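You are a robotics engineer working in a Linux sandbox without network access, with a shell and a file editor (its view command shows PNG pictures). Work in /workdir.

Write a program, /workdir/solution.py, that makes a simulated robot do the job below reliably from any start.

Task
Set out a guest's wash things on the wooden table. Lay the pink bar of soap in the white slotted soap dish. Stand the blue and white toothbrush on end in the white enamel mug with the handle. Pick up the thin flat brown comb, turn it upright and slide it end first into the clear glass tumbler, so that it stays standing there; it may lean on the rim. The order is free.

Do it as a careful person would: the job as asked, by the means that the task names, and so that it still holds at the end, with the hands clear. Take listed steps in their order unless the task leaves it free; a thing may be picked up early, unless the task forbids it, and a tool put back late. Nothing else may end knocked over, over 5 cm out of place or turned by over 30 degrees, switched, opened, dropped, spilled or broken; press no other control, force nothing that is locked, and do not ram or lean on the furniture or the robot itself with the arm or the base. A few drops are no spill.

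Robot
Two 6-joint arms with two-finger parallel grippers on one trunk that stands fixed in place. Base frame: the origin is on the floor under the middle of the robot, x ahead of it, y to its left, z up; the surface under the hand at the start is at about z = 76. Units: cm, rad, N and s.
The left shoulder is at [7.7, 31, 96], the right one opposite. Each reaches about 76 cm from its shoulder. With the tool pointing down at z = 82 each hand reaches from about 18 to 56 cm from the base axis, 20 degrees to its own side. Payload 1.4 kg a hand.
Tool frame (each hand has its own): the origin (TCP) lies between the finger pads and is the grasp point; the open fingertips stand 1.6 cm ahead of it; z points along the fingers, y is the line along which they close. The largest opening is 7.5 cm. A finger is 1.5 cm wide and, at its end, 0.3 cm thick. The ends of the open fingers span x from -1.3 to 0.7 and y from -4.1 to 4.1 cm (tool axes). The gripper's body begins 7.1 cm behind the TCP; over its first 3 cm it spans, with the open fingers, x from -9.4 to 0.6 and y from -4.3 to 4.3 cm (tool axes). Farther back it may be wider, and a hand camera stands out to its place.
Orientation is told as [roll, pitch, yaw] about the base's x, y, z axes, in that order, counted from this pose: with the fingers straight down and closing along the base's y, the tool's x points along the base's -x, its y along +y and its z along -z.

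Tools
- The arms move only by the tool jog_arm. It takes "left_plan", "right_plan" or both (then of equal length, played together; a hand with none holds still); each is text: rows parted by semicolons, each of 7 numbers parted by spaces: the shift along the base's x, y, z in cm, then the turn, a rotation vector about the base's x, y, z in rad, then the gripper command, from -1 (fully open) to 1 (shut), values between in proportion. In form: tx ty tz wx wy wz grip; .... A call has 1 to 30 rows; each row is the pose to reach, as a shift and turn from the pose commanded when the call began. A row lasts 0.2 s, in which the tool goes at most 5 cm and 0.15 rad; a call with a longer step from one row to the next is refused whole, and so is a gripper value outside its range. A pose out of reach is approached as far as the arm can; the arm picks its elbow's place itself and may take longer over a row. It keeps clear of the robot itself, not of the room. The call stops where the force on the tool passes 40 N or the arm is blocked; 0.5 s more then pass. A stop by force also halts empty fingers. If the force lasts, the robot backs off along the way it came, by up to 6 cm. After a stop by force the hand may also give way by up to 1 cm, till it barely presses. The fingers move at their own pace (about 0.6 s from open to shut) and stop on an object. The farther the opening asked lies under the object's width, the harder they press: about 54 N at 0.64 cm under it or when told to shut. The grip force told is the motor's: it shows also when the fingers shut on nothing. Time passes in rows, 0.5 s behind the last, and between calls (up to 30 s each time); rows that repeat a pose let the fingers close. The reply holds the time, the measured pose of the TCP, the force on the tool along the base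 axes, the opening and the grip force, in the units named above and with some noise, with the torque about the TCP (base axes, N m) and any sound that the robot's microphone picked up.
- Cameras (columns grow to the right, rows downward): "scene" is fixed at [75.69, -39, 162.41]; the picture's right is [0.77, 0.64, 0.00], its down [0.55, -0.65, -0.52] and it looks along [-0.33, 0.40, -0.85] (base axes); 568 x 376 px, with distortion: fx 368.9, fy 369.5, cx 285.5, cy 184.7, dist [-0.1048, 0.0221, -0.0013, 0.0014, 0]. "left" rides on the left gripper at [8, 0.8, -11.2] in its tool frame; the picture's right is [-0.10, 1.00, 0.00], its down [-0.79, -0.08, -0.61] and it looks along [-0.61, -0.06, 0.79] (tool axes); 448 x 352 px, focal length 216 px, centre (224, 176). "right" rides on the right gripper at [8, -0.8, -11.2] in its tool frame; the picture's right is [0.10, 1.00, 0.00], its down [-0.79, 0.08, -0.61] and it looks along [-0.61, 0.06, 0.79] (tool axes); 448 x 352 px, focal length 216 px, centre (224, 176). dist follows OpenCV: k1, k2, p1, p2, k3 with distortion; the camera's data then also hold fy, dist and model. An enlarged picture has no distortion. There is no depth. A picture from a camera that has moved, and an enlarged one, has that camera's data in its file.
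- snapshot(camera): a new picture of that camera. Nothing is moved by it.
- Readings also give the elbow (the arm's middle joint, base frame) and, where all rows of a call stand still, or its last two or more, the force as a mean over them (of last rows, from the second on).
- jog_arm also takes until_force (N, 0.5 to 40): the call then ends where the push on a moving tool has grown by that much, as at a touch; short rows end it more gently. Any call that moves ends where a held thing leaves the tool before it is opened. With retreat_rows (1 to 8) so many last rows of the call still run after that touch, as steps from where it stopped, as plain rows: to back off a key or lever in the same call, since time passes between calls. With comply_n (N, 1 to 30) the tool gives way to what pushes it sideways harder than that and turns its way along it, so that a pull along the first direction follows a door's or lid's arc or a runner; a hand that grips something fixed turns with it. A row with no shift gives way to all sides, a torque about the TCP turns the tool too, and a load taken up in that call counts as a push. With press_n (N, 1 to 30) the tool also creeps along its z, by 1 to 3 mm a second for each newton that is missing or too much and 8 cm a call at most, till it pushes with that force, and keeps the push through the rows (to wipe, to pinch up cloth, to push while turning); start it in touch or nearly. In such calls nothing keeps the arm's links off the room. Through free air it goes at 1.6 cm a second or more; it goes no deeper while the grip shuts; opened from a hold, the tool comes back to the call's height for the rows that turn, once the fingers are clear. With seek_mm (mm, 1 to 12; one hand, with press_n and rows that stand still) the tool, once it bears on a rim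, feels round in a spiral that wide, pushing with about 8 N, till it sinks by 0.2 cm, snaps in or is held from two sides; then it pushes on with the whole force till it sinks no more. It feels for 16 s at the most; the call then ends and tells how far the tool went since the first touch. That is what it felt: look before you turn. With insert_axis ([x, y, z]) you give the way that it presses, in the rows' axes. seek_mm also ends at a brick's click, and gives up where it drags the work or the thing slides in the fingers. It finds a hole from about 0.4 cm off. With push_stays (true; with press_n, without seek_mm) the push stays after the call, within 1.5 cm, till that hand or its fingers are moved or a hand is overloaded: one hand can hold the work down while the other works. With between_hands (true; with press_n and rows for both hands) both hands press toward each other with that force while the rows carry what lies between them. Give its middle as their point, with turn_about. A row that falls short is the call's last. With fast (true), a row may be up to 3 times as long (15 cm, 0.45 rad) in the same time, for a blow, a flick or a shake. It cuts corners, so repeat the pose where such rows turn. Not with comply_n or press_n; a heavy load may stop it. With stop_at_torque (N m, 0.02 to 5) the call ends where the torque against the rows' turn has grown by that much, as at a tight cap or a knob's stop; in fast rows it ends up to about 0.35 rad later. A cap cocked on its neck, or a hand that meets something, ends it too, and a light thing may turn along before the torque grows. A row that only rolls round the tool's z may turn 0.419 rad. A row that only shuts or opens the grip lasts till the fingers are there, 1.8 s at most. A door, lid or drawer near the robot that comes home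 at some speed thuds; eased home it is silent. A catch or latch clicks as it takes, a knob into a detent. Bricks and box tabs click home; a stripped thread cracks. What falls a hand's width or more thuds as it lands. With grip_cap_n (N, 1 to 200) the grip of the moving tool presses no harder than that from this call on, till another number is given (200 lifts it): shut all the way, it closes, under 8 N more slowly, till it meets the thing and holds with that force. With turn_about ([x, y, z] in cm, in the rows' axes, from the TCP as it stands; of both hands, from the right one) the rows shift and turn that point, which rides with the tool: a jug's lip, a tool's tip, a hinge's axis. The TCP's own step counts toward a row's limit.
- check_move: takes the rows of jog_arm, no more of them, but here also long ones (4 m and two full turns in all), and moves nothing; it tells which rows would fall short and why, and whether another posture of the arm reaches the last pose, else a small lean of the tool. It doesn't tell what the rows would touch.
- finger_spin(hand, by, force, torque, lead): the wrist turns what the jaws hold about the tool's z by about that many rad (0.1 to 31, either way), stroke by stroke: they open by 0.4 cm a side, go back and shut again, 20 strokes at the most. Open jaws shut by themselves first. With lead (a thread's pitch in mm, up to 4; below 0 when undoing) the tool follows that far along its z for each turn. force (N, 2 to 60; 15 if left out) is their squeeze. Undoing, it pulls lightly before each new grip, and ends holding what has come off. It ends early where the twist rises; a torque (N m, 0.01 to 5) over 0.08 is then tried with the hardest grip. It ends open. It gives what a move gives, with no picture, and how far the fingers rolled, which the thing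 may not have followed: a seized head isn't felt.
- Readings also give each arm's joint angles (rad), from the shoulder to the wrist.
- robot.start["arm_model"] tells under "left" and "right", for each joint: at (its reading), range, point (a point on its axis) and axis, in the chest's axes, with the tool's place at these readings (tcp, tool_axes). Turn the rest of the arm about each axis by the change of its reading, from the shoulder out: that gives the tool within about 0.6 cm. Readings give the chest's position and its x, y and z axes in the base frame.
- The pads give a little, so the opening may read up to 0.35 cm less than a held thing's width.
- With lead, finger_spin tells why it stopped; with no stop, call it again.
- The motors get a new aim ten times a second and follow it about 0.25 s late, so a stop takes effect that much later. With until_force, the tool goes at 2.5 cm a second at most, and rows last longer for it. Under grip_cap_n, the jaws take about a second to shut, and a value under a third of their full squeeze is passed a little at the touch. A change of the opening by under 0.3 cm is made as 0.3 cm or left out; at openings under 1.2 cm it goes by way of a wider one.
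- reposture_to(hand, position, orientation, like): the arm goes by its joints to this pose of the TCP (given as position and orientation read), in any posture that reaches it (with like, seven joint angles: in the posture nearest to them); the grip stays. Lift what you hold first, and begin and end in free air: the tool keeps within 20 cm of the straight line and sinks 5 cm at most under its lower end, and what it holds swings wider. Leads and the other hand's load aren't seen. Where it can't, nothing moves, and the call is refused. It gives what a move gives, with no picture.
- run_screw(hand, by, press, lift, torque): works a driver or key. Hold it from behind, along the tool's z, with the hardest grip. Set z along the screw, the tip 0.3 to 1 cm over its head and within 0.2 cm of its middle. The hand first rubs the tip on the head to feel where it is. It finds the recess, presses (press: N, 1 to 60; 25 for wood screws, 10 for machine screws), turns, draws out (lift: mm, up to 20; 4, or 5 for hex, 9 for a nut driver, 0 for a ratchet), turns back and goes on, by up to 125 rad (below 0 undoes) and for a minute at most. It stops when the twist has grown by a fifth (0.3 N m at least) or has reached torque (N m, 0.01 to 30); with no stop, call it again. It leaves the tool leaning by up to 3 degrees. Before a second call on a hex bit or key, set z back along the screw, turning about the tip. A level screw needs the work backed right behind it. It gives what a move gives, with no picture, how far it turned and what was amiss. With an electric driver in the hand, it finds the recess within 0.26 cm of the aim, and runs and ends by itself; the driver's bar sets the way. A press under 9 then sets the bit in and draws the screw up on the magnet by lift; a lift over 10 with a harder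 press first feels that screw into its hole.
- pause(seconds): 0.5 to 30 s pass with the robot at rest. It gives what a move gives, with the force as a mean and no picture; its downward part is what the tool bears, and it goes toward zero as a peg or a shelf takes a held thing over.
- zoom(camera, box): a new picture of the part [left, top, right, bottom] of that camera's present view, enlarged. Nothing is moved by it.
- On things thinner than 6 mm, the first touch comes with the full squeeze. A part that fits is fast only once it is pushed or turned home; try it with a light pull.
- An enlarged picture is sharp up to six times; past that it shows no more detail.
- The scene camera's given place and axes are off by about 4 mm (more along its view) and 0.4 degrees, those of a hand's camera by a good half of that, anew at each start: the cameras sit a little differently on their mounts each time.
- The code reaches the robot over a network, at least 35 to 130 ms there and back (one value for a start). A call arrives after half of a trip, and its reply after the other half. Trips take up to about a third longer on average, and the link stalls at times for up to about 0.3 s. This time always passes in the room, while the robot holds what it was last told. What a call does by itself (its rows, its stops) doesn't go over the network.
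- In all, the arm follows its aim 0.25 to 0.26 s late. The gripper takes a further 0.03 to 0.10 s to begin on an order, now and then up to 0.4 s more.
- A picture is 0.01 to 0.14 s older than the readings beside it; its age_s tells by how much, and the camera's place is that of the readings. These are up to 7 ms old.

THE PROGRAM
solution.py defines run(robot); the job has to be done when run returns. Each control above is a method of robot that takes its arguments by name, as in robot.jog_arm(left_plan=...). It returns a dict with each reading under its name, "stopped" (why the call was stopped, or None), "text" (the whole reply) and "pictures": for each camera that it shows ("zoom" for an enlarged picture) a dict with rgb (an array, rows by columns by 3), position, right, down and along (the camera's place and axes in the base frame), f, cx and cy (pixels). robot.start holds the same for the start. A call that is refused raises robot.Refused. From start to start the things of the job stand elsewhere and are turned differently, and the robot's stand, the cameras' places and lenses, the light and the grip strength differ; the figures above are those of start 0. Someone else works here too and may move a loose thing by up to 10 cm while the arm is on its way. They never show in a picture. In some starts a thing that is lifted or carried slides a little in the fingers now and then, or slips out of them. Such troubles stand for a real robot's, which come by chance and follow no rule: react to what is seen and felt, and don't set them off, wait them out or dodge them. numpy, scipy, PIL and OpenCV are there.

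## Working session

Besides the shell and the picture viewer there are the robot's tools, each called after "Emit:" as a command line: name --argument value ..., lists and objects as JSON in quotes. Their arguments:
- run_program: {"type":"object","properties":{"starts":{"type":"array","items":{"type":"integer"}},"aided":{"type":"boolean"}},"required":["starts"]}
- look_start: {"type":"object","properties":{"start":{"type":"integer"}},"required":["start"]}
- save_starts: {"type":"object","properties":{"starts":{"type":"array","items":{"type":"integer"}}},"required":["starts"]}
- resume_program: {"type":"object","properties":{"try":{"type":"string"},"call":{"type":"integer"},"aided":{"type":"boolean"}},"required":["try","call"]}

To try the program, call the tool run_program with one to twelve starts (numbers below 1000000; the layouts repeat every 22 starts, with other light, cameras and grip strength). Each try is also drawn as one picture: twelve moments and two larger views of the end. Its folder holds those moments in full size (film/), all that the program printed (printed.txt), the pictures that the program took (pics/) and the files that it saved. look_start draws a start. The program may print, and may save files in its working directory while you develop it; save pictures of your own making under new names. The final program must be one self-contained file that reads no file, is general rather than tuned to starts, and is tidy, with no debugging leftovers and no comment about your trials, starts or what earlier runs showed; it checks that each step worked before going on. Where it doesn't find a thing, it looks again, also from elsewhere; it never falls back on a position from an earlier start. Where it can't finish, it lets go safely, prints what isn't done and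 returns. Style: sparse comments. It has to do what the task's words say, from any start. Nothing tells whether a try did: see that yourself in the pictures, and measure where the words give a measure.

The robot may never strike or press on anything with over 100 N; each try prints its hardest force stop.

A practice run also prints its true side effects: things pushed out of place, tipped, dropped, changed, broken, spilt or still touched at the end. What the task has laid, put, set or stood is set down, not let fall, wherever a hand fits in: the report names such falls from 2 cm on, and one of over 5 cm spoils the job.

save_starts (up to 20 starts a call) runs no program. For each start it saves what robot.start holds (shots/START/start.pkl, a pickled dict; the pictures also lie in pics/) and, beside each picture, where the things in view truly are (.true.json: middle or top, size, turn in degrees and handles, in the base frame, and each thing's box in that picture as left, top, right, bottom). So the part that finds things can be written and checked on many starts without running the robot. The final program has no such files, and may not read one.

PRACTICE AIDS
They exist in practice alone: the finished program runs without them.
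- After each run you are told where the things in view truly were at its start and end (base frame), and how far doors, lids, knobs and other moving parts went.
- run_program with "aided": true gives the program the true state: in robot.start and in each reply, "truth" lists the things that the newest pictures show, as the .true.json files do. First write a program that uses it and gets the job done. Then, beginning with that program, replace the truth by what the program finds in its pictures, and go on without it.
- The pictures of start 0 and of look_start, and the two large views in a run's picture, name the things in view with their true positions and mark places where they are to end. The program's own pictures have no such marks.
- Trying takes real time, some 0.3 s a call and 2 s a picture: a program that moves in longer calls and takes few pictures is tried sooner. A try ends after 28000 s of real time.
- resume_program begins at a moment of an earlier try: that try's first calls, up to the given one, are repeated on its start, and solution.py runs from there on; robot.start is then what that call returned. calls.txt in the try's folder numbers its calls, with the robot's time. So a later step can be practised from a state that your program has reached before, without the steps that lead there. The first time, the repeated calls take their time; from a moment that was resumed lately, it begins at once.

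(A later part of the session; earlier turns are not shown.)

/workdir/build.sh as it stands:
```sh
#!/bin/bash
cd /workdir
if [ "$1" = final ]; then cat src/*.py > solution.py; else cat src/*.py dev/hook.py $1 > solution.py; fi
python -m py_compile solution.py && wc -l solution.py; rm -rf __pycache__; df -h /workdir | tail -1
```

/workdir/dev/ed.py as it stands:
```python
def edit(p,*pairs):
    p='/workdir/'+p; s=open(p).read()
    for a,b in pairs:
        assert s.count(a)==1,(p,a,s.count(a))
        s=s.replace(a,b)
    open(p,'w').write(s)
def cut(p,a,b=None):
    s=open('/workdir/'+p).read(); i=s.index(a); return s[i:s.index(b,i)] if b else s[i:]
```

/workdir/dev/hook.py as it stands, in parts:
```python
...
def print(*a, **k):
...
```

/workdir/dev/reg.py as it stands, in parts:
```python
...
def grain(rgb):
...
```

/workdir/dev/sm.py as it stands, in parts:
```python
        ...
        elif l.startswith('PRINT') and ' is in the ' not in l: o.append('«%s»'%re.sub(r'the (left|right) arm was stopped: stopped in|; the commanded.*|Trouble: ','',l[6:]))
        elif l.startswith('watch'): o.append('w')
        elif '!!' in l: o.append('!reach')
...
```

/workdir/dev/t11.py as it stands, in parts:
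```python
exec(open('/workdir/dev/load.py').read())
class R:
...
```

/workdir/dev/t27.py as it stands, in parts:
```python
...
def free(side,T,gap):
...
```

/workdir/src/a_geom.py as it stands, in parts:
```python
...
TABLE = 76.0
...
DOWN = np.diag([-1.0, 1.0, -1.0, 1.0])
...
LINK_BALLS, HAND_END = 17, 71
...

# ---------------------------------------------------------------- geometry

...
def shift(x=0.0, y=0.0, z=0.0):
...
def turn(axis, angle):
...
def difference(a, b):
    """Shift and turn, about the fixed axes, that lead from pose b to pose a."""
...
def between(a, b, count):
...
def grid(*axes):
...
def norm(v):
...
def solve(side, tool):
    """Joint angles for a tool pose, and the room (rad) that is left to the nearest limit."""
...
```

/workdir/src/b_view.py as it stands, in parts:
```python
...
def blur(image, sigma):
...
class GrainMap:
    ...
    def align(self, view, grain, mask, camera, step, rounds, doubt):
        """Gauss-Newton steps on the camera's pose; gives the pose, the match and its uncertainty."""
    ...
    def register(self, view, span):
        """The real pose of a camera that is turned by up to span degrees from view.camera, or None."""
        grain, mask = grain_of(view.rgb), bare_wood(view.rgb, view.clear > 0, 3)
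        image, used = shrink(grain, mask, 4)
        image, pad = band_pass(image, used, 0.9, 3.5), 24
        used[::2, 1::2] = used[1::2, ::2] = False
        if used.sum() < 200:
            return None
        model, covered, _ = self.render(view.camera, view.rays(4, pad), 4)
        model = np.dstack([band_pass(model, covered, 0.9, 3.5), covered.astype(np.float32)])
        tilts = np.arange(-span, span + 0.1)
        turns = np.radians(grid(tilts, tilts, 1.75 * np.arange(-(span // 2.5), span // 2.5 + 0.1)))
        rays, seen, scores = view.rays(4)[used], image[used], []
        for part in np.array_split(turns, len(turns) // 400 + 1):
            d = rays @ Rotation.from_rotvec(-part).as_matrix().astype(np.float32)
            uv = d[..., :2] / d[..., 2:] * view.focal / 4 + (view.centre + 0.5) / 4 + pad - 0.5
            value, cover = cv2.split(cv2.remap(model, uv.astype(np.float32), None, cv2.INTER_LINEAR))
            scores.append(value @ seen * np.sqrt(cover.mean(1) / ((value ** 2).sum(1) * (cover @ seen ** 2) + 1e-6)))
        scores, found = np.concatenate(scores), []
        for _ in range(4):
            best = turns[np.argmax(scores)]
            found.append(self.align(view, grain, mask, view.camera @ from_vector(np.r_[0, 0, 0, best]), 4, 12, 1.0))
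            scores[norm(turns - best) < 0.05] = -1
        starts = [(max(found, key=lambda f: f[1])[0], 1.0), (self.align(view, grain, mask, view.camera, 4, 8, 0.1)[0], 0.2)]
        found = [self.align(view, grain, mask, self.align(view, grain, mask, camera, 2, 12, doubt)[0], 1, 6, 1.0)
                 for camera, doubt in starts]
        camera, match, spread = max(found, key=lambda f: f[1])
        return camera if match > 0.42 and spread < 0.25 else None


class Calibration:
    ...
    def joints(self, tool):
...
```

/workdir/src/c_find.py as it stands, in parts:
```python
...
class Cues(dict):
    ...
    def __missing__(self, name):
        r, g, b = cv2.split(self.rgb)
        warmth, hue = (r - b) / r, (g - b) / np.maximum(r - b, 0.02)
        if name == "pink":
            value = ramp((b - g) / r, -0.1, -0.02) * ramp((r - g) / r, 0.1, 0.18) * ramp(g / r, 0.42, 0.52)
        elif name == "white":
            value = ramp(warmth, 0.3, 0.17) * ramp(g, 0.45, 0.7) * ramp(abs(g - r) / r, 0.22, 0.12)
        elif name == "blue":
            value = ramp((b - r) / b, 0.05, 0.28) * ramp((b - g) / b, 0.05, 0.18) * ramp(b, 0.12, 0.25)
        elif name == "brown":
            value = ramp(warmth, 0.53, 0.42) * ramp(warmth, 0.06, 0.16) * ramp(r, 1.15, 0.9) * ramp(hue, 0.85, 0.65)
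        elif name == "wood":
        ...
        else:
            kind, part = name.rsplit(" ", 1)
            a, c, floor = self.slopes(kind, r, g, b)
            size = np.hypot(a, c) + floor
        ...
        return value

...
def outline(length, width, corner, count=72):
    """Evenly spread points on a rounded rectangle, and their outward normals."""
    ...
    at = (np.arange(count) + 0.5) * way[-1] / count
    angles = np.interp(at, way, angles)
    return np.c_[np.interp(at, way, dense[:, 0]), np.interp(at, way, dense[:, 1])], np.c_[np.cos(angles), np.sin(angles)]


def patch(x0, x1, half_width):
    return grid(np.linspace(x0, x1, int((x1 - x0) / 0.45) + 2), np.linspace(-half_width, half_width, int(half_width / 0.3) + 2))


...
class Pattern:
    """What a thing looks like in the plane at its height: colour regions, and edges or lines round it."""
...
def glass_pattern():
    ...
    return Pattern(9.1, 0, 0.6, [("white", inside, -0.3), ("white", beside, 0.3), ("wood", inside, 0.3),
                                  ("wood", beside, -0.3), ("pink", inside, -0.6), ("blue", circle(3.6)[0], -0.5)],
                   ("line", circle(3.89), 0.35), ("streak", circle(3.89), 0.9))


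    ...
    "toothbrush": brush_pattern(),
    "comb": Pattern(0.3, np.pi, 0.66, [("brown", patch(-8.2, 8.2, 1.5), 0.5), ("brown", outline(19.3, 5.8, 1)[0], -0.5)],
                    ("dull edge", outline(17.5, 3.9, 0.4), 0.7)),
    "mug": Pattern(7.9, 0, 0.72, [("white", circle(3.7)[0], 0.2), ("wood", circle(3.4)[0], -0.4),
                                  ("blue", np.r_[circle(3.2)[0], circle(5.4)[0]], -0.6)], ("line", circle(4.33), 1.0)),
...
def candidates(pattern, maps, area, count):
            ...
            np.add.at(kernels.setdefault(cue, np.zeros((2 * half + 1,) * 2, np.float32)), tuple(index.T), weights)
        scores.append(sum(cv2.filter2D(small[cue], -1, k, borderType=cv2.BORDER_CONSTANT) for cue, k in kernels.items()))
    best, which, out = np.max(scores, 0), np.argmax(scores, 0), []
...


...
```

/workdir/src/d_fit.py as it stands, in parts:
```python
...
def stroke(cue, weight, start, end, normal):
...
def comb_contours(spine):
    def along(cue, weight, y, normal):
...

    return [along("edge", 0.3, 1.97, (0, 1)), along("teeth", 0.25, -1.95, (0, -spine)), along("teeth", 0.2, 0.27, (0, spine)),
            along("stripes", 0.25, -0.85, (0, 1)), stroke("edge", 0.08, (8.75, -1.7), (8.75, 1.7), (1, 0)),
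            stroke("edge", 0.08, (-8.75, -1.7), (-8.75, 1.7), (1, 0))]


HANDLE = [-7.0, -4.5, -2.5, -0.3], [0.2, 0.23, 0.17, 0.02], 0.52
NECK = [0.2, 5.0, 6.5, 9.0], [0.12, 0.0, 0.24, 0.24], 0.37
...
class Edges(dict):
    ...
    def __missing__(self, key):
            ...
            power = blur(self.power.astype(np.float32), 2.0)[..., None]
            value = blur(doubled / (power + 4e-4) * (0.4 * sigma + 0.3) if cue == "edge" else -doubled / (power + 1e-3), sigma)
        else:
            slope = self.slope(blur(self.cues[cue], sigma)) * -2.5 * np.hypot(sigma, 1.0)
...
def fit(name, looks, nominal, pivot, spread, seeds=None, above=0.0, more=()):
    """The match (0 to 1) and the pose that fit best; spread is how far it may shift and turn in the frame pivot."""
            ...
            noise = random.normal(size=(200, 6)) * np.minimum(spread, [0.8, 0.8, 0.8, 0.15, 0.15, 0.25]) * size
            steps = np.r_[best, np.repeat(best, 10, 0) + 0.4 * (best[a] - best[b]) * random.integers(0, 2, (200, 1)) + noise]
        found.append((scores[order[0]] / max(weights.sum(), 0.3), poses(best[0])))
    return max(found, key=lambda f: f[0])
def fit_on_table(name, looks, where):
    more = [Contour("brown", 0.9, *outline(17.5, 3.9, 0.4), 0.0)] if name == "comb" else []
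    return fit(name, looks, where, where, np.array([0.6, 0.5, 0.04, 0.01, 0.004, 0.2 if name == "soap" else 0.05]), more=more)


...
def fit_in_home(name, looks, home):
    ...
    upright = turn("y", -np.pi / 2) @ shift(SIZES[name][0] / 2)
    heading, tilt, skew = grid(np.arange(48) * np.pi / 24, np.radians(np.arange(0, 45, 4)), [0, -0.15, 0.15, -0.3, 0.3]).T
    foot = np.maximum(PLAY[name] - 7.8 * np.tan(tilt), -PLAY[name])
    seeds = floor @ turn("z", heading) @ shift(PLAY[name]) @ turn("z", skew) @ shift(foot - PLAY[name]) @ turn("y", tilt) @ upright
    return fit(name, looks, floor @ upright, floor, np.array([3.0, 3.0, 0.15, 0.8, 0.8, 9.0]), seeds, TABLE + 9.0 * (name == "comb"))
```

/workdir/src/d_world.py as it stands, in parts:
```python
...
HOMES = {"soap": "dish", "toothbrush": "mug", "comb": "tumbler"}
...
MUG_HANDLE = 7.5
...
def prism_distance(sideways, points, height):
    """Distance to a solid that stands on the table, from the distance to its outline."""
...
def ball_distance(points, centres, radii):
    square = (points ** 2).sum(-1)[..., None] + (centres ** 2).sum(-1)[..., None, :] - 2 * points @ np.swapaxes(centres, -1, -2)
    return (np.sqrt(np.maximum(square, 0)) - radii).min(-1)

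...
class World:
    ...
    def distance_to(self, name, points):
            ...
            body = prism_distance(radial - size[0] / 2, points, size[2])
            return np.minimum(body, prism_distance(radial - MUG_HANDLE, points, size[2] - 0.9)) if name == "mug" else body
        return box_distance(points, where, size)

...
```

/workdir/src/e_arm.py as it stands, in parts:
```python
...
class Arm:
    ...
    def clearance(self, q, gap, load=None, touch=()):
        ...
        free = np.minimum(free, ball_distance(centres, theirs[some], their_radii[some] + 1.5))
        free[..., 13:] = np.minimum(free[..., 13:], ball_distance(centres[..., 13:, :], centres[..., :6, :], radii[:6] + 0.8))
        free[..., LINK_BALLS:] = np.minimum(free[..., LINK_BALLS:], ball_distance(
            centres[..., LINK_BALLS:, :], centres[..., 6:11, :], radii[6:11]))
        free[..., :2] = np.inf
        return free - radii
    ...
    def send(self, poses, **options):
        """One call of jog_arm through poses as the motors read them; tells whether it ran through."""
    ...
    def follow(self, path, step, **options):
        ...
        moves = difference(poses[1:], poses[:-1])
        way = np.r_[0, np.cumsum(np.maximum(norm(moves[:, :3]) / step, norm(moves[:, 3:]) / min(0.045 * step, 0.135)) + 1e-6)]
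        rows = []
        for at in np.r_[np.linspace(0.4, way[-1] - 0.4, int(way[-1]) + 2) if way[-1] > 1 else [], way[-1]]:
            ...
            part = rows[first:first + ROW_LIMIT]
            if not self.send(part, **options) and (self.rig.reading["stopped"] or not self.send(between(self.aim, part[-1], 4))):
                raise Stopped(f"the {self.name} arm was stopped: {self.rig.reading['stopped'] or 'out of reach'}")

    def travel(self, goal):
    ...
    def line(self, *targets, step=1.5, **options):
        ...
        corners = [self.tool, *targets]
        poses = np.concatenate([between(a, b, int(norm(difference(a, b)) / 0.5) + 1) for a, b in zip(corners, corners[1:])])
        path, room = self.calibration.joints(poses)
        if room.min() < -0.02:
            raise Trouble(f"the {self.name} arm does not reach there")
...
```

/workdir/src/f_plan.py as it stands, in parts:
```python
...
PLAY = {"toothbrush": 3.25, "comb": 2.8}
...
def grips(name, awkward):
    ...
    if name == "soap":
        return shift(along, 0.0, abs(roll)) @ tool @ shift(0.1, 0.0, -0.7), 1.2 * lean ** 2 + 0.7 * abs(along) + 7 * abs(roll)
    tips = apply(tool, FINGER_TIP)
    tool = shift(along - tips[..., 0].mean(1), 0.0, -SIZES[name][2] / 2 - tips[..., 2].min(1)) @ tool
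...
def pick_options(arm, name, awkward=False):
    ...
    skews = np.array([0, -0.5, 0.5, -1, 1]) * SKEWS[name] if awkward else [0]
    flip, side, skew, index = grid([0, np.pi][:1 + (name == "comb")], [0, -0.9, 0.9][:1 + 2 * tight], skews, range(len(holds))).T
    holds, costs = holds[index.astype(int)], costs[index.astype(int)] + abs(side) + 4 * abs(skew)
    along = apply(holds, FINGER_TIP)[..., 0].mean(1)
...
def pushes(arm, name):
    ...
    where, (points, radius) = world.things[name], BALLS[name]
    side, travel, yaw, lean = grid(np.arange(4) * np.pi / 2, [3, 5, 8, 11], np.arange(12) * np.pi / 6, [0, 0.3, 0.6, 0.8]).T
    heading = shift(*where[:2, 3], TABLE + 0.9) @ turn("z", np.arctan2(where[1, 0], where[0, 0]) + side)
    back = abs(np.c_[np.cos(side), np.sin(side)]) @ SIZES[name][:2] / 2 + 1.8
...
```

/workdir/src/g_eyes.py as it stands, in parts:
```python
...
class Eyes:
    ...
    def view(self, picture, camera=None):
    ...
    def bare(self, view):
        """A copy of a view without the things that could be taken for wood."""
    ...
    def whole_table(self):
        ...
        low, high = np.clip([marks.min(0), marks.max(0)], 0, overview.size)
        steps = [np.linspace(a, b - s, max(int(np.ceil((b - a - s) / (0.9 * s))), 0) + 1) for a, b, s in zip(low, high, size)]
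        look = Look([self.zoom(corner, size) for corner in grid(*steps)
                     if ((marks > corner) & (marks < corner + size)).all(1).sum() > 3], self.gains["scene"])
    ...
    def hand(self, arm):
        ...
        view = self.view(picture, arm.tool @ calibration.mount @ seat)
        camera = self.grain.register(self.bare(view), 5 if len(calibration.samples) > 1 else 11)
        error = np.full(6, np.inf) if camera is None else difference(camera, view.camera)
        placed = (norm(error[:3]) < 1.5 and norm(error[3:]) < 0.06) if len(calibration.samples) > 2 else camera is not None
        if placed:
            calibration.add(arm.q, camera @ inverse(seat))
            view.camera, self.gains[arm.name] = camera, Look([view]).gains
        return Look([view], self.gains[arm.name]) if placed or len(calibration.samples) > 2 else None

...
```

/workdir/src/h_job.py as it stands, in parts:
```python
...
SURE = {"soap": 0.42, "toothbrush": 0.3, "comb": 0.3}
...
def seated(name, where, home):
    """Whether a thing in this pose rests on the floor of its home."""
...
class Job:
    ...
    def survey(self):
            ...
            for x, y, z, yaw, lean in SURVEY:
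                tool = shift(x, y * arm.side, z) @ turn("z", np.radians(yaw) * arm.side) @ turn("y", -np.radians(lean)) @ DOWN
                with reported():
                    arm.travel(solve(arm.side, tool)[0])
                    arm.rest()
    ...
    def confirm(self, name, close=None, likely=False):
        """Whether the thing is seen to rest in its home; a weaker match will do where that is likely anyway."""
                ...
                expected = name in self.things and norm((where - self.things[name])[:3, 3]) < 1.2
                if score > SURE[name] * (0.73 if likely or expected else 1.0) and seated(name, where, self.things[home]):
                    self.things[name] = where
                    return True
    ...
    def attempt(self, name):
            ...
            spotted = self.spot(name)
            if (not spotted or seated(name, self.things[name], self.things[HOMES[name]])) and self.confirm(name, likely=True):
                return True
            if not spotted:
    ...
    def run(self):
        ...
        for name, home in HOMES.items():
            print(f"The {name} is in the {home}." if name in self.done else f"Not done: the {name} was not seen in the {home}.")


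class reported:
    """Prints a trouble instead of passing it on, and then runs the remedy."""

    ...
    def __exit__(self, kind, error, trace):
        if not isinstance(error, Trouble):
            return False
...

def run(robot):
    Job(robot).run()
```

```bash
cd /workdir && cat > dev/e1.py <<'E'
import sys; sys.path.insert(0,'/workdir/dev')
from ed import *
edit('src/b_view.py',
 ('''        starts = [(max(found, key=lambda f: f[1])[0], 1.0), (self.align(view, grain, mask, view.camera, 4, 8, 0.1)[0], 0.2)]
''','''        guesses = [(max(found, key=lambda f: f[1])[0], 1.0),
                   (self.align(view, grain, mask, view.camera, 4, 8, 0.1)[0], 0.2)]
'''),('for camera, doubt in starts]','for camera, doubt in guesses]'))
edit('src/c_find.py',
 ('kind, part = name.rsplit(" ", 1)','kind = name.rsplit(" ", 1)[0]'),
 ('''    angles = np.interp(at, way, angles)
    return np.c_[np.interp(at, way, dense[:, 0]), np.interp(at, way, dense[:, 1])], np.c_[np.cos(angles), np.sin(angles)]
''','''    x, y, angles = (np.interp(at, way, values) for values in (*dense.T, angles))
    return np.c_[x, y], np.c_[np.cos(angles), np.sin(angles)]
'''),
 ('''int((x1 - x0) / 0.45) + 2), np.linspace(''','''int((x1 - x0) / 0.45) + 2),
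                np.linspace('''),
 ('''    "comb": Pattern(0.3, np.pi, 0.66, [("brown", patch(-8.2, 8.2, 1.5), 0.5), ("brown", outline(19.3, 5.8, 1)[0], -0.5)],
''','''    "comb": Pattern(0.3, np.pi, 0.66, [("brown", patch(-8.2, 8.2, 1.5), 0.5),
                                       ("brown", outline(19.3, 5.8, 1)[0], -0.5)],
'''),
 ('''cv2.filter2D(small[cue], -1, k, borderType=cv2.BORDER_CONSTANT) for cue, k in kernels.items()))''',
  '''cv2.filter2D(small[cue], -1, kernel, borderType=cv2.BORDER_CONSTANT)
                          for cue, kernel in kernels.items()))'''),
 ('''                                  ("wood", beside, -0.3), ("pink"''','''                                 ("wood", beside, -0.3), ("pink"'''))
edit('src/d_fit.py',
 (cut('src/d_fit.py','    return [along("edge", 0.3','HANDLE = '),
 '''    return [along("edge", 0.3, 1.97, (0, 1)), along("teeth", 0.25, -1.95, (0, -spine)),
            along("teeth", 0.2, 0.27, (0, spine)), along("stripes", 0.25, -0.85, (0, 1)),
            *(stroke("edge", 0.08, (x, -1.7), (x, 1.7), (1, 0)) for x in (8.75, -8.75))]


'''),
 ('''            value = blur(doubled / (power + 4e-4) * (0.4 * sigma + 0.3) if cue == "edge" else -doubled / (power + 1e-3), sigma)
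''','''            gain = (0.4 * sigma + 0.3) / (power + 4e-4) if cue == "edge" else -1 / (power + 1e-3)
            value = blur(doubled * gain, sigma)
'''),
 ('''            steps = np.r_[best, np.repeat(best, 10, 0) + 0.4 * (best[a] - best[b]) * random.integers(0, 2, (200, 1)) + noise]
''','''            leaps = 0.4 * (best[a] - best[b]) * random.integers(0, 2, (200, 1))
            steps = np.r_[best, np.repeat(best, 10, 0) + leaps + noise]
'''),
 ('''    return fit(name, looks, where, where, np.array([0.6, 0.5, 0.04, 0.01, 0.004, 0.2 if name == "soap" else 0.05]), more=more)
''','''    spread = np.array([0.6, 0.5, 0.04, 0.01, 0.004, 0.2 if name == "soap" else 0.05])
    return fit(name, looks, where, where, spread, more=more)
'''),
 (cut('src/d_fit.py','    heading, tilt, skew = grid('),
 '''    heading, tilt, skew = grid(np.arange(48) * np.pi / 24, np.radians(np.arange(0, 45, 4)),
                               [0, -0.15, 0.15, -0.3, 0.3]).T
    foot = np.maximum(-7.8 * np.tan(tilt), -2 * PLAY[name])
    seeds = floor @ turn("z", heading) @ shift(PLAY[name]) @ turn("z", skew) @ shift(foot) @ turn("y", tilt) @ upright
    spread = np.array([3.0, 3.0, 0.15, 0.8, 0.8, 9.0])
    return fit(name, looks, floor @ upright, floor, spread, seeds, TABLE + 9.0 * (name == "comb"))

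'''))
edit('src/d_world.py',
 ('''    square = (points ** 2).sum(-1)[..., None] + (centres ** 2).sum(-1)[..., None, :] - 2 * points @ np.swapaxes(centres, -1, -2)
''','''    product = points @ np.swapaxes(centres, -1, -2)
    square = (points ** 2).sum(-1)[..., None] + (centres ** 2).sum(-1)[..., None, :] - 2 * product
'''),
 ('''            return np.minimum(body, prism_distance(radial - MUG_HANDLE, points, size[2] - 0.9)) if name == "mug" else body
''','''            handle = prism_distance(radial - MUG_HANDLE, points, size[2] - 0.9) if name == "mug" else np.inf
            return np.minimum(body, handle)
'''))
edit('src/e_arm.py',
 (cut('src/e_arm.py','        free[..., 13:] = ','        free[..., :2] = np.inf'),
 '''        for first, links, extra in ((13, slice(6), 0.8), (LINK_BALLS, slice(6, 11), 0.0)):
            own = ball_distance(centres[..., first:, :], centres[..., links, :], radii[links] + extra)
            free[..., first:] = np.minimum(free[..., first:], own)
'''),
 ('''        way = np.r_[0, np.cumsum(np.maximum(norm(moves[:, :3]) / step, norm(moves[:, 3:]) / min(0.045 * step, 0.135)) + 1e-6)]
''','''        lengths = np.maximum(norm(moves[:, :3]) / step, norm(moves[:, 3:]) / min(0.045 * step, 0.135))
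        way = np.r_[0, np.cumsum(lengths + 1e-6)]
'''),
 ('''            if not self.send(part, **options) and (self.rig.reading["stopped"] or not self.send(between(self.aim, part[-1], 4))):
''','''            if self.send(part, **options):
                continue
            if self.rig.reading["stopped"] or not self.send(between(self.aim, part[-1], 4)):
'''),
 ('''        poses = np.concatenate([between(a, b, int(norm(difference(a, b)) / 0.5) + 1) for a, b in zip(corners, corners[1:])])
        path, room = self.calibration.joints(poses)
''','''        legs = [between(a, b, int(norm(difference(a, b)) / 0.5) + 1) for a, b in zip(corners, corners[1:])]
        path, room = self.calibration.joints(np.concatenate(legs))
'''))
edit('src/f_plan.py',
 ('''        return shift(along, 0.0, abs(roll)) @ tool @ shift(0.1, 0.0, -0.7), 1.2 * lean ** 2 + 0.7 * abs(along) + 7 * abs(roll)
''','''        tool = shift(along, 0.0, abs(roll)) @ tool @ shift(0.1, 0.0, -0.7)
        return tool, 1.2 * lean ** 2 + 0.7 * abs(along) + 7 * abs(roll)
'''),
 ('''    flip, side, skew, index = grid([0, np.pi][:1 + (name == "comb")], [0, -0.9, 0.9][:1 + 2 * tight], skews, range(len(holds))).T
''','''    flips, sides = [0, np.pi] if name == "comb" else [0], [0, -0.9, 0.9] if tight else [0]
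    flip, side, skew, index = grid(flips, sides, skews, range(len(holds))).T
'''),
 ('''[3, 5, 8, 11], np.arange(12) * np.pi / 6, [0, 0.3, 0.6, 0.8]).T''','''[3, 5, 8, 11],
                                   np.arange(12) * np.pi / 6, [0, 0.3, 0.6, 0.8]).T'''))
edit('src/g_eyes.py',
 ('''        steps = [np.linspace(a, b - s, max(int(np.ceil((b - a - s) / (0.9 * s))), 0) + 1) for a, b, s in zip(low, high, size)]
''','''        counts = np.maximum(np.ceil((high - low - size) / (0.9 * size)), 0).astype(int) + 1
        steps = [np.linspace(first, last, count) for first, last, count in zip(low, high - size, counts)]
'''),
 ('''        camera = self.grain.register(self.bare(view), 5 if len(calibration.samples) > 1 else 11)
        error = np.full(6, np.inf) if camera is None else difference(camera, view.camera)
        placed = (norm(error[:3]) < 1.5 and norm(error[3:]) < 0.06) if len(calibration.samples) > 2 else camera is not None
''','''        camera = self.grain.register(self.bare(view), 5 if len(calibration.samples) > 1 else 11)
        placed, calibrated = camera is not None, len(calibration.samples) > 2
        if placed and calibrated:
            error = difference(camera, view.camera)
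            placed = norm(error[:3]) < 1.5 and norm(error[3:]) < 0.06
'''),
 ('if placed or len(calibration.samples) > 2 else None','if placed or calibrated else None'))
rep=cut('src/h_job.py','class reported:','def run(robot)')
edit('src/h_job.py',
 ('''                tool = shift(x, y * arm.side, z) @ turn("z", np.radians(yaw) * arm.side) @ turn("y", -np.radians(lean)) @ DOWN
''','''                aim = turn("z", np.radians(yaw) * arm.side) @ turn("y", -np.radians(lean)) @ DOWN
'''),('arm.travel(solve(arm.side, tool)[0])','arm.travel(solve(arm.side, shift(x, y * arm.side, z) @ aim)[0])'),
 ('''                if score > SURE[name] * (0.73 if likely or expected else 1.0) and seated(name, where, self.things[home]):
''','''                needed = SURE[name] * (0.73 if likely or expected else 1.0)
                if score > needed and seated(name, where, self.things[home]):
'''),
 ('''            if (not spotted or seated(name, self.things[name], self.things[HOMES[name]])) and self.confirm(name, likely=True):
''','''            maybe_home = not spotted or seated(name, self.things[name], self.things[HOMES[name]])
            if maybe_home and self.confirm(name, likely=True):
'''),
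 ('''            print(f"The {name} is in the {home}." if name in self.done else f"Not done: the {name} was not seen in the {home}.")
''','''            print(f"The {name} is in the {home}." if name in self.done
                  else f"Not done: the {name} was not seen in the {home}.")
'''),
 (rep,''))
rep=rep.replace('isinstance(error, Trouble)','isinstance(error, (Trouble, ValueError, cv2.error))').replace('Prints a trouble instead of passing it on, and then runs the remedy.','Prints a trouble or a failed computation instead of passing it on, and then runs the remedy.')
edit('src/a_geom.py',('# ---------------------------------------------------------------- geometry',rep+'# ---------------------------------------------------------------- geometry'))
E
python3 dev/e1.py && ./build.sh final && awk 'length>120{print FILENAME":"FNR": "$0}' src/*.py; python3 dev/t11.py 2>/dev/null | sed 's/ [0-9.]*s//g' | cut -c1-150 | head -8; grep -n -B3 -A1 "^# -----" solution.py | cut -c1-40 | awk -F'[-:]' '{printf "%s|", substr($0,length($1)+2,6)} /^--/{print ""}'
```

```text
1780 solution.py
/dev/vda        252G  7.5G   74G  10% /
 0 | 2.6 l flip0 lean  45 dn 45 t 0 | 1.1 r flip0 lean -24 dn 59 | 1.5 l flip0 lean  -8 dn 74
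 1 | 1.9 l flip0 lean  24 dn 24 tnan | 1.6 r flip0 lean -24 dn 59 | 1.4 l flip0 lean  -8 dn 74
 2 | 1.9 l flip0 lean  32 dn 32 t 0 | 1.2 r flip0 lean -24 dn 59 | 3.0 r flip0 lean -16 dn 66
 3 | 2.1 r flip1 lean  39 dn 39 tnan | 2.3 r flip1 lean  -8 dn  8 RELAY [ 37. -32.] | 1.3 r flip0 lean -24 dn 59 | 1.4 l flip0 lean  -8 dn 74
 4 | 5.0 l flip1 lean  24 dn 31 t21 | 1.3 r flip0 lean -16 dn 68 | 1.5 l flip0 lean  -8 dn 74
 5 | 3.2 l flip1 lean  16 dn 21 t14 | 2.1 r flip1 lean  -8 dn  8 RELAY [ 32.5 -32. ] | 1.4 r flip0 lean -24 dn 59 | 1.2 l flip0 lean -16 dn 66
 6 | 2.4 l flip1 lean  45 dn 45 t 0 | 1.9 r flip0 lean  -8 dn 75 | 1.1 l flip0 lean -16 dn 66
 7 | 1.8 l flip0 lean  24 dn 24 t 0 | 4.6 r flip0 lean   8 dn 76 | 1.1 l flip0 lean -24 dn 58
      |||# ----||-|
    re|||# ----||-|
    re|||# ----||-|
WORK_L|||# ----||-|
      |||# ----||-|
    re|      ||# ----||-|
    re|||# ----||-|
      |||# ----||-|
      |||# ----||-|
    re|||# ----||-|
      |||# ----||
```

```bash
cd /workdir && echo >> src/c_find.py && python3 - <<'E'
import sys; sys.path.insert(0,'/workdir/dev')
from ed import *
edit('dev/sm.py',("        elif l.startswith('watch')","        elif l.startswith('fit_let_go'): o.append('L%s(%s)'%(l.split()[2][-2:],l.split()[4]))\n        elif l.startswith('watch')"))
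E
./build.sh
```

```text
1856 solution.py
/dev/vda        252G  7.5G   74G  10% /
```

Emit:
run_program --starts '[211,212,213,214,215,216,217,218,219,220,221]' --aided false

```text
start 211: the program ran to its end; ended at 255 s after 152 calls; force stops 0; side effects: none; picture: runs/033_start211/film.png
truly, at the start (base frame, cm): bar of soap middle [43.4, 16.7, 77.5], turned 162.0 degrees; soap dish top [58.0, 17.9, 77.0], turned 76.0 degrees; toothbrush middle [31.1, -13.4, 76.8], turned -15.0 degrees; mug top [61.7, -11.1, 76.4], turned -35.0 degrees; comb middle [27.2, 19.4, 76.2], turned 157.0 degrees; tumbler top [35.2, 1.4, 77.2], turned 71.0 degrees; tumbler middle [35.2, 1.4, 80.6], turned 71.0 degrees; enamel mug middle [62.9, -12.0, 80.0], turned -35.0 degrees; soap dish middle [58.0, 17.9, 77.2], turned 76.0 degrees; sponge middle [50.0, 47.0, 77.6]; wipes pack flap middle [37.7, -45.3, 79.7], turned to -0.0 degrees (shut 0.0, open 176.0); wipes pack middle [37.7, -45.4, 77.8], turned -170.0 degrees; wet wipe middle [37.8, -45.8, 78.3], its own corners [[45.8, -39.2, 78.3], [28.0, -42.2, 78.3], [28.7, -45.9, 78.4], [46.4, -42.9, 78.4]], 66% lying open
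truly, at the end (base frame, cm): bar of soap middle [58.0, 18.1, 78.4], turned 76.0 degrees; soap dish top [58.0, 17.9, 77.0], turned 76.0 degrees; toothbrush middle [59.2, -12.7, 83.2], turned -150.0 degrees; mug top [61.9, -11.0, 76.4], turned -35.0 degrees; comb middle [35.0, 3.8, 84.7], turned -85.0 degrees; tumbler top [35.2, 1.4, 77.2], turned 71.0 degrees; wipes pack flap middle [37.7, -45.3, 79.7], turned to -0.0 degrees (shut 0.0, open 176.0); wet wipe middle [37.8, -45.8, 78.3], its own corners [[45.8, -39.2, 78.3], [28.0, -42.2, 78.3], [28.7, -45.9, 78.4], [46.4, -42.9, 78.4]], 66% lying open; wipes pack middle [37.7, -45.4, 77.8], turned -170.0 degrees
truly, parts that move: wipes pack flap turns from 0 (shut) to 176 (open) degrees: -0 at the start, -0 to -0 on the way, -0 at the end; shampoo bottle lid turns from 0 (shut) to 150 (open) degrees: -0 at the start, -0 to -0 on the way, -0 at the end
The soap is in the dish.
The toothbrush is in the mug.
The comb is in the tumbler.

start 212: the program ran to its end; ended at 253 s after 148 calls; force stops 0; side effects: none; picture: runs/033_start212/film.png
truly, at the start (base frame, cm): bar of soap middle [51.4, 21.3, 77.5], turned -60.0 degrees; soap dish top [62.7, 1.5, 77.0], turned -49.0 degrees; toothbrush middle [39.7, -25.1, 76.8], turned -101.0 degrees; mug top [59.4, -18.8, 76.4], turned 113.0 degrees; comb middle [27.9, 12.8, 76.2], turned 136.0 degrees; tumbler top [25.4, -9.2, 77.2], turned -106.0 degrees; tumbler middle [25.4, -9.2, 80.6], turned -106.0 degrees; nail brush middle [53.0, 49.0, 77.7], turned -15.0 degrees; sponge middle [55.0, 37.0, 77.6]; enamel mug middle [58.8, -17.4, 80.0], turned 113.0 degrees; soap dish middle [62.7, 1.5, 77.2], turned -49.0 degrees
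truly, at the end (base frame, cm): bar of soap middle [62.7, 1.8, 78.4], turned -49.0 degrees; soap dish top [62.7, 1.5, 77.0], turned -49.0 degrees; toothbrush middle [62.7, -18.5, 85.9], turned 7.0 degrees; mug top [59.6, -18.8, 76.4], turned 113.0 degrees; comb middle [25.1, -11.6, 84.6], turned 84.0 degrees; wipes pack flap middle [42.7, -55.3, 79.7], turned to -0.0 degrees (shut 0.0, open 176.0); wet wipe middle [42.8, -55.8, 78.3], its own corners [[50.8, -49.2, 78.3], [33.0, -52.2, 78.3], [33.7, -55.9, 78.4], [51.4, -52.9, 78.4]], 66% lying open; wipes pack middle [42.7, -55.4, 77.8], turned -170.0 degrees
truly, parts that move: wipes pack flap turns from 0 (shut) to 176 (open) degrees: -0 at the start, -0 to -0 on the way, -0 at the end; shampoo bottle lid turns from 0 (shut) to 150 (open) degrees: -0 at the start, -0 to -0 on the way, -0 at the end; soap pump slides from 0 (shut) to 13 (open) mm: -0 at the start, -0 to -0 on the way, -0 at the end
The soap is in the dish.
The toothbrush is in the mug.
The comb is in the tumbler.

start 213: the program ran to its end; ended at 224 s after 141 calls; force stops 0; side effects: none; picture: runs/033_start213/film.png
truly, at the start (base frame, cm): bar of soap middle [46.4, 22.0, 77.5], turned -90.0 degrees; soap dish top [67.3, 5.5, 77.0], turned 104.0 degrees; toothbrush middle [44.2, -20.8, 76.8], turned 100.0 degrees; comb middle [38.2, 14.1, 76.2], turned -79.0 degrees; tumbler middle [39.7, -4.9, 80.6], turned 3.0 degrees; enamel mug middle [60.6, -13.7, 80.0], turned -116.0 degrees
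truly, at the end (base frame, cm): bar of soap middle [67.3, 5.7, 78.4], turned -61.0 degrees; soap dish top [67.1, 5.5, 77.0], turned 105.0 degrees; toothbrush middle [63.6, -11.1, 83.7], turned 31.0 degrees; mug top [61.3, -12.3, 76.4], turned -116.0 degrees; comb middle [41.2, -7.5, 85.9], turned 120.0 degrees
truly, parts that move: wipes pack flap turns from 0 (shut) to 176 (open) degrees: -0 at the start, -0 to -0 on the way, -0 at the end; shampoo bottle lid turns from 0 (shut) to 150 (open) degrees: -0 at the start, -0 to -0 on the way, -0 at the end
The soap is in the dish.
The toothbrush is in the mug.
The comb is in the tumbler.

start 214: the program ran to its end; ended at 330 s after 201 calls; force stops 0; side effects: none; picture: runs/033_start214/film.png
truly, at the start (base frame, cm): bar of soap middle [31.4, 17.0, 77.5], turned -90.0 degrees; soap dish top [53.6, 1.7, 77.0], turned -41.0 degrees; toothbrush middle [22.7, -28.0, 76.8], turned -126.0 degrees; mug top [52.4, -18.1, 76.4], turned 160.0 degrees; comb middle [22.2, 7.7, 76.2], turned 94.0 degrees; tumbler top [23.2, -12.1, 77.2], turned -72.0 degrees; tumbler middle [23.2, -12.1, 80.6], turned -72.0 degrees; enamel mug middle [51.0, -17.6, 80.0], turned 160.0 degrees; soap dish middle [53.6, 1.7, 77.2], turned -41.0 degrees; sponge middle [50.0, 37.0, 77.6]; wipes pack middle [37.7, -55.4, 77.8], turned -170.0 degrees
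truly, at the end (base frame, cm): bar of soap middle [53.7, 1.9, 78.4], turned -41.0 degrees; soap dish top [53.6, 1.7, 77.0], turned -41.0 degrees; toothbrush middle [55.6, -19.2, 85.9], turned -28.0 degrees; comb middle [22.1, -14.9, 85.9], turned 69.0 degrees; wipes pack flap middle [37.7, -55.3, 79.7], turned to -0.0 degrees (shut 0.0, open 176.0); wet wipe middle [37.8, -55.8, 78.3], its own corners [[45.8, -49.2, 78.3], [28.0, -52.2, 78.3], [28.7, -55.9, 78.4], [46.4, -52.9, 78.4]], 66% lying open; wipes pack middle [37.7, -55.4, 77.8], turned -170.0 degrees
truly, parts that move: wipes pack flap turns from 0 (shut) to 176 (open) degrees: -0 at the start, -0 to -0 on the way, -0 at the end; shampoo bottle lid turns from 0 (shut) to 150 (open) degrees: -0 at the start, -0 to -0 on the way, -0 at the end
Trouble: the right arm was stopped: stopped in row 10 (right hand): the held thing left the tool; the commanded pose is now the measured one.
The soap is in the dish.
The toothbrush is in the mug.
The comb is in the tumbler.

start 215: the program ran to its end; ended at 241 s after 152 calls; force stops 0; side effects: none; picture: runs/033_start215/film.png
truly, at the start (base frame, cm): bar of soap middle [51.4, 15.6, 77.5], turned -15.0 degrees; soap dish top [68.5, 7.4, 77.0], turned -33.0 degrees; toothbrush middle [32.9, -17.0, 76.8], turned 172.0 degrees; mug top [52.3, -7.2, 76.4], turned 105.0 degrees; comb middle [33.2, 16.2, 76.2], turned 72.0 degrees; tumbler middle [38.9, -8.5, 80.6], turned 83.0 degrees; enamel mug middle [51.9, -5.8, 80.0], turned 105.0 degrees; nail brush middle [58.0, 54.0, 77.7], turned -15.0 degrees; sponge middle [60.0, 42.0, 77.6]
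truly, at the end (base frame, cm): bar of soap middle [67.7, 7.5, 78.4], turned -34.0 degrees; soap dish top [68.5, 7.3, 77.0], turned -33.0 degrees; toothbrush middle [54.6, -5.0, 85.9], turned 42.0 degrees; mug top [52.4, -7.2, 76.4], turned 105.0 degrees; comb middle [38.9, -11.5, 85.9], turned -89.0 degrees; tumbler top [38.9, -8.5, 77.2], turned 83.0 degrees
truly, parts that move: wipes pack flap turns from 0 (shut) to 176 (open) degrees: -0 at the start, -0 to -0 on the way, -0 at the end; shampoo bottle lid turns from 0 (shut) to 150 (open) degrees: -0 at the start, -0 to -0 on the way, -0 at the end
The soap is in the dish.
The toothbrush is in the mug.
The comb is in the tumbler.

start 216: the program ran to its end; ended at 266 s after 161 calls; force stops 0; side effects: none; picture: runs/033_start216/film.png
truly, at the start (base frame, cm): bar of soap middle [56.2, 21.9, 77.5], turned 105.0 degrees; soap dish top [61.4, 0.5, 77.0], turned 87.0 degrees; toothbrush middle [50.5, -31.0, 76.8], turned 53.0 degrees; mug top [66.4, -14.0, 76.4], turned -138.0 degrees; comb middle [40.8, 11.6, 76.2], turned 22.0 degrees; tumbler top [50.2, -7.2, 77.2], turned -89.0 degrees; tumbler middle [50.2, -7.2, 80.6], turned -89.0 degrees; nail brush middle [53.0, 54.0, 77.7], turned -15.0 degrees; sponge middle [55.0, 42.0, 77.6]; soap dish middle [61.4, 0.5, 77.2], turned 87.0 degrees; enamel mug middle [65.3, -15.0, 80.0], turned -138.0 degrees; wipes pack flap middle [42.7, -50.3, 79.7], turned to -0.0 degrees (shut 0.0, open 176.0); wipes pack middle [42.7, -50.4, 77.8], turned -170.0 degrees
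truly, at the end (base frame, cm): bar of soap middle [61.1, 0.2, 78.4], turned 95.0 degrees; soap dish top [61.3, 0.5, 77.0], turned 88.0 degrees; toothbrush middle [69.2, -13.0, 83.7], turned 26.0 degrees; comb middle [52.3, -9.3, 85.9], turned -48.0 degrees; wipes pack flap middle [42.7, -50.3, 79.7], turned to -0.0 degrees (shut 0.0, open 176.0); wet wipe middle [42.8, -50.8, 78.3], its own corners [[50.8, -44.2, 78.3], [33.0, -47.2, 78.3], [33.7, -50.9, 78.4], [51.4, -47.9, 78.4]], 66% lying open; wipes pack middle [42.7, -50.4, 77.8], turned -170.0 degrees
truly, parts that move: wipes pack flap turns from 0 (shut) to 176 (open) degrees: -0 at the start, -0 to -0 on the way, -0 at the end; shampoo bottle lid turns from 0 (shut) to 150 (open) degrees: -0 at the start, -0 to -0 on the way, -0 at the end; soap pump slides from 0 (shut) to 13 (open) mm: -0 at the start, -0 to -0 on the way, -0 at the end
Trouble: the soap is not where it was.
Trouble: the right arm was stopped: stopped in row 8 (right hand): the held thing left the tool; the commanded pose is now the measured one.
The soap is in the dish.
The toothbrush is in the mug.
The comb is in the tumbler.

start 217: the program ran to its end; ended at 265 s after 152 calls; force stops 0; side effects: none; picture: runs/033_start217/film.png
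truly, at the start (base frame, cm): bar of soap middle [57.3, 23.2, 77.5], turned -148.0 degrees; soap dish top [51.2, -11.6, 77.0], turned -90.0 degrees; toothbrush middle [39.4, -30.5, 76.8], turned -135.0 degrees; comb middle [34.8, 18.1, 76.2], turned 61.0 degrees; tumbler top [28.8, -13.4, 77.2], turned -54.0 degrees; tumbler middle [28.8, -13.4, 80.6], turned -54.0 degrees; soap dish middle [51.2, -11.6, 77.2], turned -90.0 degrees; nail brush middle [53.0, 54.0, 77.7], turned -15.0 degrees; sponge middle [55.0, 42.0, 77.6]; wipes pack flap middle [42.7, -50.3, 79.7], turned to -0.0 degrees (shut 0.0, open 176.0); wipes pack middle [42.7, -50.4, 77.8], turned -170.0 degrees; wet wipe middle [42.8, -50.8, 78.3], its own corners [[50.8, -44.2, 78.3], [33.0, -47.2, 78.3], [33.7, -50.9, 78.4], [51.4, -47.9, 78.4]], 66% lying open; enamel mug middle [65.4, -16.6, 80.0], turned -60.0 degrees
truly, at the end (base frame, cm): bar of soap middle [51.1, -11.3, 78.4], turned 89.0 degrees; soap dish top [51.0, -11.5, 77.0], turned -90.0 degrees; toothbrush middle [67.9, -14.4, 85.9], turned 33.0 degrees; mug top [64.9, -15.2, 76.4], turned -61.0 degrees; comb middle [28.8, -11.0, 84.6], turned -90.0 degrees; wipes pack flap middle [42.7, -50.3, 79.7], turned to -0.0 degrees (shut 0.0, open 176.0); wet wipe middle [42.8, -50.8, 78.3], its own corners [[50.8, -44.2, 78.3], [33.0, -47.2, 78.3], [33.7, -50.9, 78.4], [51.4, -47.9, 78.4]], 66% lying open; wipes pack middle [42.7, -50.4, 77.8], turned -170.0 degrees
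truly, parts that move: wipes pack flap turns from 0 (shut) to 176 (open) degrees: -0 at the start, -0 to -0 on the way, -0 at the end; shampoo bottle lid turns from 0 (shut) to 150 (open) degrees: -0 at the start, -0 to -0 on the way, -0 at the end; soap pump slides from 0 (shut) to 13 (open) mm: -0 at the start, -0 to -0 on the way, -0 at the end
The soap is in the dish.
The toothbrush is in the mug.
The comb is in the tumbler.

start 218: the program ran to its end; ended at 267 s after 160 calls; force stops 0; side effects: none; picture: runs/033_start218/film.png
truly, at the start (base frame, cm): bar of soap middle [53.4, 15.1, 77.5], turned -103.0 degrees; soap dish top [58.2, 1.0, 77.0], turned 12.0 degrees; toothbrush middle [25.3, -20.4, 76.8], turned 38.0 degrees; comb middle [40.6, -10.4, 76.2], turned 68.0 degrees; tumbler top [51.7, -12.2, 77.2], turned -99.0 degrees; sponge middle [50.0, 42.0, 77.6]; nail brush middle [48.0, 54.0, 77.7], turned -15.0 degrees; tumbler middle [51.7, -12.2, 80.6], turned -99.0 degrees; enamel mug middle [53.3, -31.6, 80.0], turned -155.0 degrees; wipes pack flap middle [37.7, -50.3, 79.7], turned to -0.0 degrees (shut 0.0, open 176.0); wet wipe middle [37.8, -50.8, 78.3], its own corners [[45.8, -44.2, 78.3], [28.0, -47.2, 78.3], [28.7, -50.9, 78.4], [46.4, -47.9, 78.4]], 66% lying open; wipes pack middle [37.7, -50.4, 77.8], turned -170.0 degrees; waste tub middle [63.0, 60.0, 81.3], turned -90.0 degrees; soap dish middle [58.2, 1.0, 77.2], turned 12.0 degrees
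truly, at the end (base frame, cm): bar of soap middle [58.2, 0.8, 78.4], turned -168.0 degrees; toothbrush middle [57.6, -32.6, 85.9], turned -41.0 degrees; comb middle [53.8, -11.0, 84.7], turned -153.0 degrees; tumbler top [51.7, -12.2, 77.2], turned -100.0 degrees; wipes pack flap middle [37.7, -50.3, 79.7], turned to -0.0 degrees (shut 0.0, open 176.0); wet wipe middle [37.8, -50.8, 78.3], its own corners [[45.8, -44.2, 78.3], [28.0, -47.2, 78.3], [28.7, -50.9, 78.4], [46.4, -47.9, 78.4]], 66% lying open; wipes pack middle [37.7, -50.4, 77.8], turned -170.0 degrees; nail brush middle [48.0, 54.0, 77.7], turned -15.0 degrees
truly, parts that move: wipes pack flap turns from 0 (shut) to 176 (open) degrees: -0 at the start, -0 to -0 on the way, -0 at the end; shampoo bottle lid turns from 0 (shut) to 150 (open) degrees: -0 at the start, -0 to -0 on the way, -0 at the end; body wash bottle lid turns from 0 (shut) to 150 (open) degrees: -0 at the start, -0 to -0 on the way, -0 at the end
Trouble: the soap is not where it was.
Trouble: the left arm was stopped: stopped in row 8 (left hand): the held thing left the tool; the commanded pose is now the measured one.
The soap is in the dish.
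The toothbrush is in the mug.
The comb is in the tumbler.

start 219: the program ran to its end; ended at 203 s after 131 calls; force stops 0; side effects: none; picture: runs/033_start219/film.png
truly, at the start (base frame, cm): bar of soap middle [40.1, 28.9, 77.5], turned -148.0 degrees; soap dish top [55.5, 9.8, 77.0], turned -94.0 degrees; toothbrush middle [39.6, -28.0, 76.8], turned 58.0 degrees; comb middle [32.4, 16.3, 76.2], turned -162.0 degrees; tumbler top [30.9, -1.4, 77.2], turned 43.0 degrees; tumbler middle [30.9, -1.4, 80.6], turned 43.0 degrees; enamel mug middle [54.8, -8.9, 80.0], turned -164.0 degrees; soap dish middle [55.5, 9.8, 77.2], turned -94.0 degrees; sponge middle [50.0, 42.0, 77.6]; wipes pack flap middle [37.7, -50.3, 79.7], turned to -0.0 degrees (shut 0.0, open 176.0); wipes pack middle [37.7, -50.3, 77.8], turned -170.0 degrees; wet wipe middle [37.8, -50.8, 78.3], its own corners [[45.8, -44.2, 78.3], [28.0, -47.2, 78.3], [28.7, -50.9, 78.4], [46.4, -47.9, 78.4]], 66% lying open
truly, at the end (base frame, cm): bar of soap middle [55.1, 9.7, 78.4], turned -91.0 degrees; soap dish top [55.4, 9.8, 77.0], turned -94.0 degrees; toothbrush middle [58.5, -6.3, 85.9], turned 57.0 degrees; comb middle [31.2, -4.3, 85.9], turned 96.0 degrees; wipes pack flap middle [37.7, -50.3, 79.7], turned to -0.0 degrees (shut 0.0, open 176.0); wet wipe middle [37.8, -50.8, 78.3], its own corners [[45.8, -44.2, 78.3], [28.0, -47.2, 78.3], [28.7, -50.9, 78.4], [46.4, -47.9, 78.4]], 66% lying open; wipes pack middle [37.7, -50.3, 77.8], turned -170.0 degrees
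truly, parts that move: wipes pack flap turns from 0 (shut) to 176 (open) degrees: -0 at the start, -0 to -0 on the way, -0 at the end; shampoo bottle lid turns from 0 (shut) to 150 (open) degrees: -0 at the start, -0 to -0 on the way, -0 at the end
The soap is in the dish.
The toothbrush is in the mug.
The comb is in the tumbler.

start 220: the program ran to its end; ended at 196 s after 128 calls; force stops 0; side effects: none; picture: runs/033_start220/film.png
truly, at the start (base frame, cm): bar of soap middle [58.4, 22.8, 77.5], turned -79.0 degrees; soap dish top [61.2, 0.7, 77.0], turned -6.0 degrees; toothbrush middle [39.5, -26.6, 76.8], turned -84.0 degrees; mug top [58.5, -27.4, 76.4], turned -179.0 degrees; comb middle [34.1, 13.7, 76.2], turned 7.0 degrees; tumbler middle [35.6, -2.4, 80.6], turned -108.0 degrees; nail brush middle [53.0, 54.0, 77.7], turned -15.0 degrees; sponge middle [55.0, 42.0, 77.6]; enamel mug middle [57.0, -27.4, 80.0], turned -179.0 degrees; wipes pack flap middle [42.7, -50.3, 79.7], turned to -0.0 degrees (shut 0.0, open 176.0); wipes pack middle [42.7, -50.4, 77.8], turned -170.0 degrees; wet wipe middle [42.8, -50.8, 78.3], its own corners [[50.8, -44.2, 78.3], [33.0, -47.2, 78.3], [33.7, -50.9, 78.4], [51.4, -47.9, 78.4]], 66% lying open; soap dish middle [61.2, 0.7, 77.2], turned -6.0 degrees
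truly, at the end (base frame, cm): bar of soap middle [61.3, 0.6, 78.4], turned -4.0 degrees; soap dish top [61.2, 0.7, 77.0], turned -5.0 degrees; toothbrush middle [61.8, -28.5, 85.9], turned -21.0 degrees; mug top [58.9, -27.5, 76.4], turned -179.0 degrees; comb middle [36.0, -5.3, 85.9], turned -81.0 degrees; wipes pack flap middle [42.7, -50.3, 79.7], turned to -0.0 degrees (shut 0.0, open 176.0); wet wipe middle [42.8, -50.8, 78.3], its own corners [[50.8, -44.2, 78.3], [33.0, -47.2, 78.3], [33.7, -50.9, 78.4], [51.4, -47.9, 78.4]], 66% lying open; wipes pack middle [42.7, -50.4, 77.8], turned -170.0 degrees
truly, parts that move: wipes pack flap turns from 0 (shut) to 176 (open) degrees: -0 at the start, -0 to -0 on the way, -0 at the end; shampoo bottle lid turns from 0 (shut) to 150 (open) degrees: -0 at the start, -0 to -0 on the way, -0 at the end; soap pump slides from 0 (shut) to 13 (open) mm: -0 at the start, -0 to -0 on the way, -0 at the end
The soap is in the dish.
The toothbrush is in the mug.
The comb is in the tumbler.

start 221: the program ran to its end; ended at 196 s after 126 calls; force stops 0; side effects: none; picture: runs/033_start221/film.png
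truly, at the start (base frame, cm): bar of soap middle [33.2, 22.0, 77.5], turned -90.0 degrees; soap dish top [56.4, 9.8, 77.0], turned 5.0 degrees; toothbrush middle [23.0, -34.3, 76.8], turned -90.0 degrees; comb middle [32.4, 11.3, 76.2], turned 12.0 degrees; tumbler top [32.2, -15.5, 77.2], turned -116.0 degrees; tumbler middle [32.2, -15.5, 80.6], turned -116.0 degrees; enamel mug middle [55.7, -6.6, 80.0], turned 34.0 degrees; soap dish middle [56.4, 9.8, 77.2], turned 5.0 degrees; wipes pack flap middle [42.7, -50.3, 79.7], turned to -0.0 degrees (shut 0.0, open 176.0); wipes pack middle [42.7, -50.4, 77.8], turned -170.0 degrees; wet wipe middle [42.8, -50.8, 78.3], its own corners [[50.8, -44.2, 78.3], [33.0, -47.2, 78.3], [33.7, -50.9, 78.4], [51.4, -47.9, 78.4]], 66% lying open
truly, at the end (base frame, cm): bar of soap middle [56.4, 9.9, 78.4], turned 5.0 degrees; soap dish top [56.4, 9.8, 77.0], turned 5.0 degrees; toothbrush middle [56.6, -5.1, 85.9], turned 52.0 degrees; comb middle [32.7, -17.9, 84.6], turned -78.0 degrees; wipes pack flap middle [42.7, -50.3, 79.7], turned to -0.0 degrees (shut 0.0, open 176.0); wet wipe middle [42.8, -50.8, 78.3], its own corners [[50.8, -44.2, 78.3], [33.0, -47.2, 78.3], [33.7, -50.9, 78.4], [51.4, -47.9, 78.4]], 66% lying open; wipes pack middle [42.7, -50.4, 77.8], turned -170.0 degrees
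truly, parts that move: wipes pack flap turns from 0 (shut) to 176 (open) degrees: -0 at the start, -0 to -0 on the way, -0 at the end; shampoo bottle lid turns from 0 (shut) to 150 (open) degrees: -0 at the start, -0 to -0 on the way, -0 at the end
The soap is in the dish.
The toothbrush is in the mug.
The comb is in the tumbler.
```

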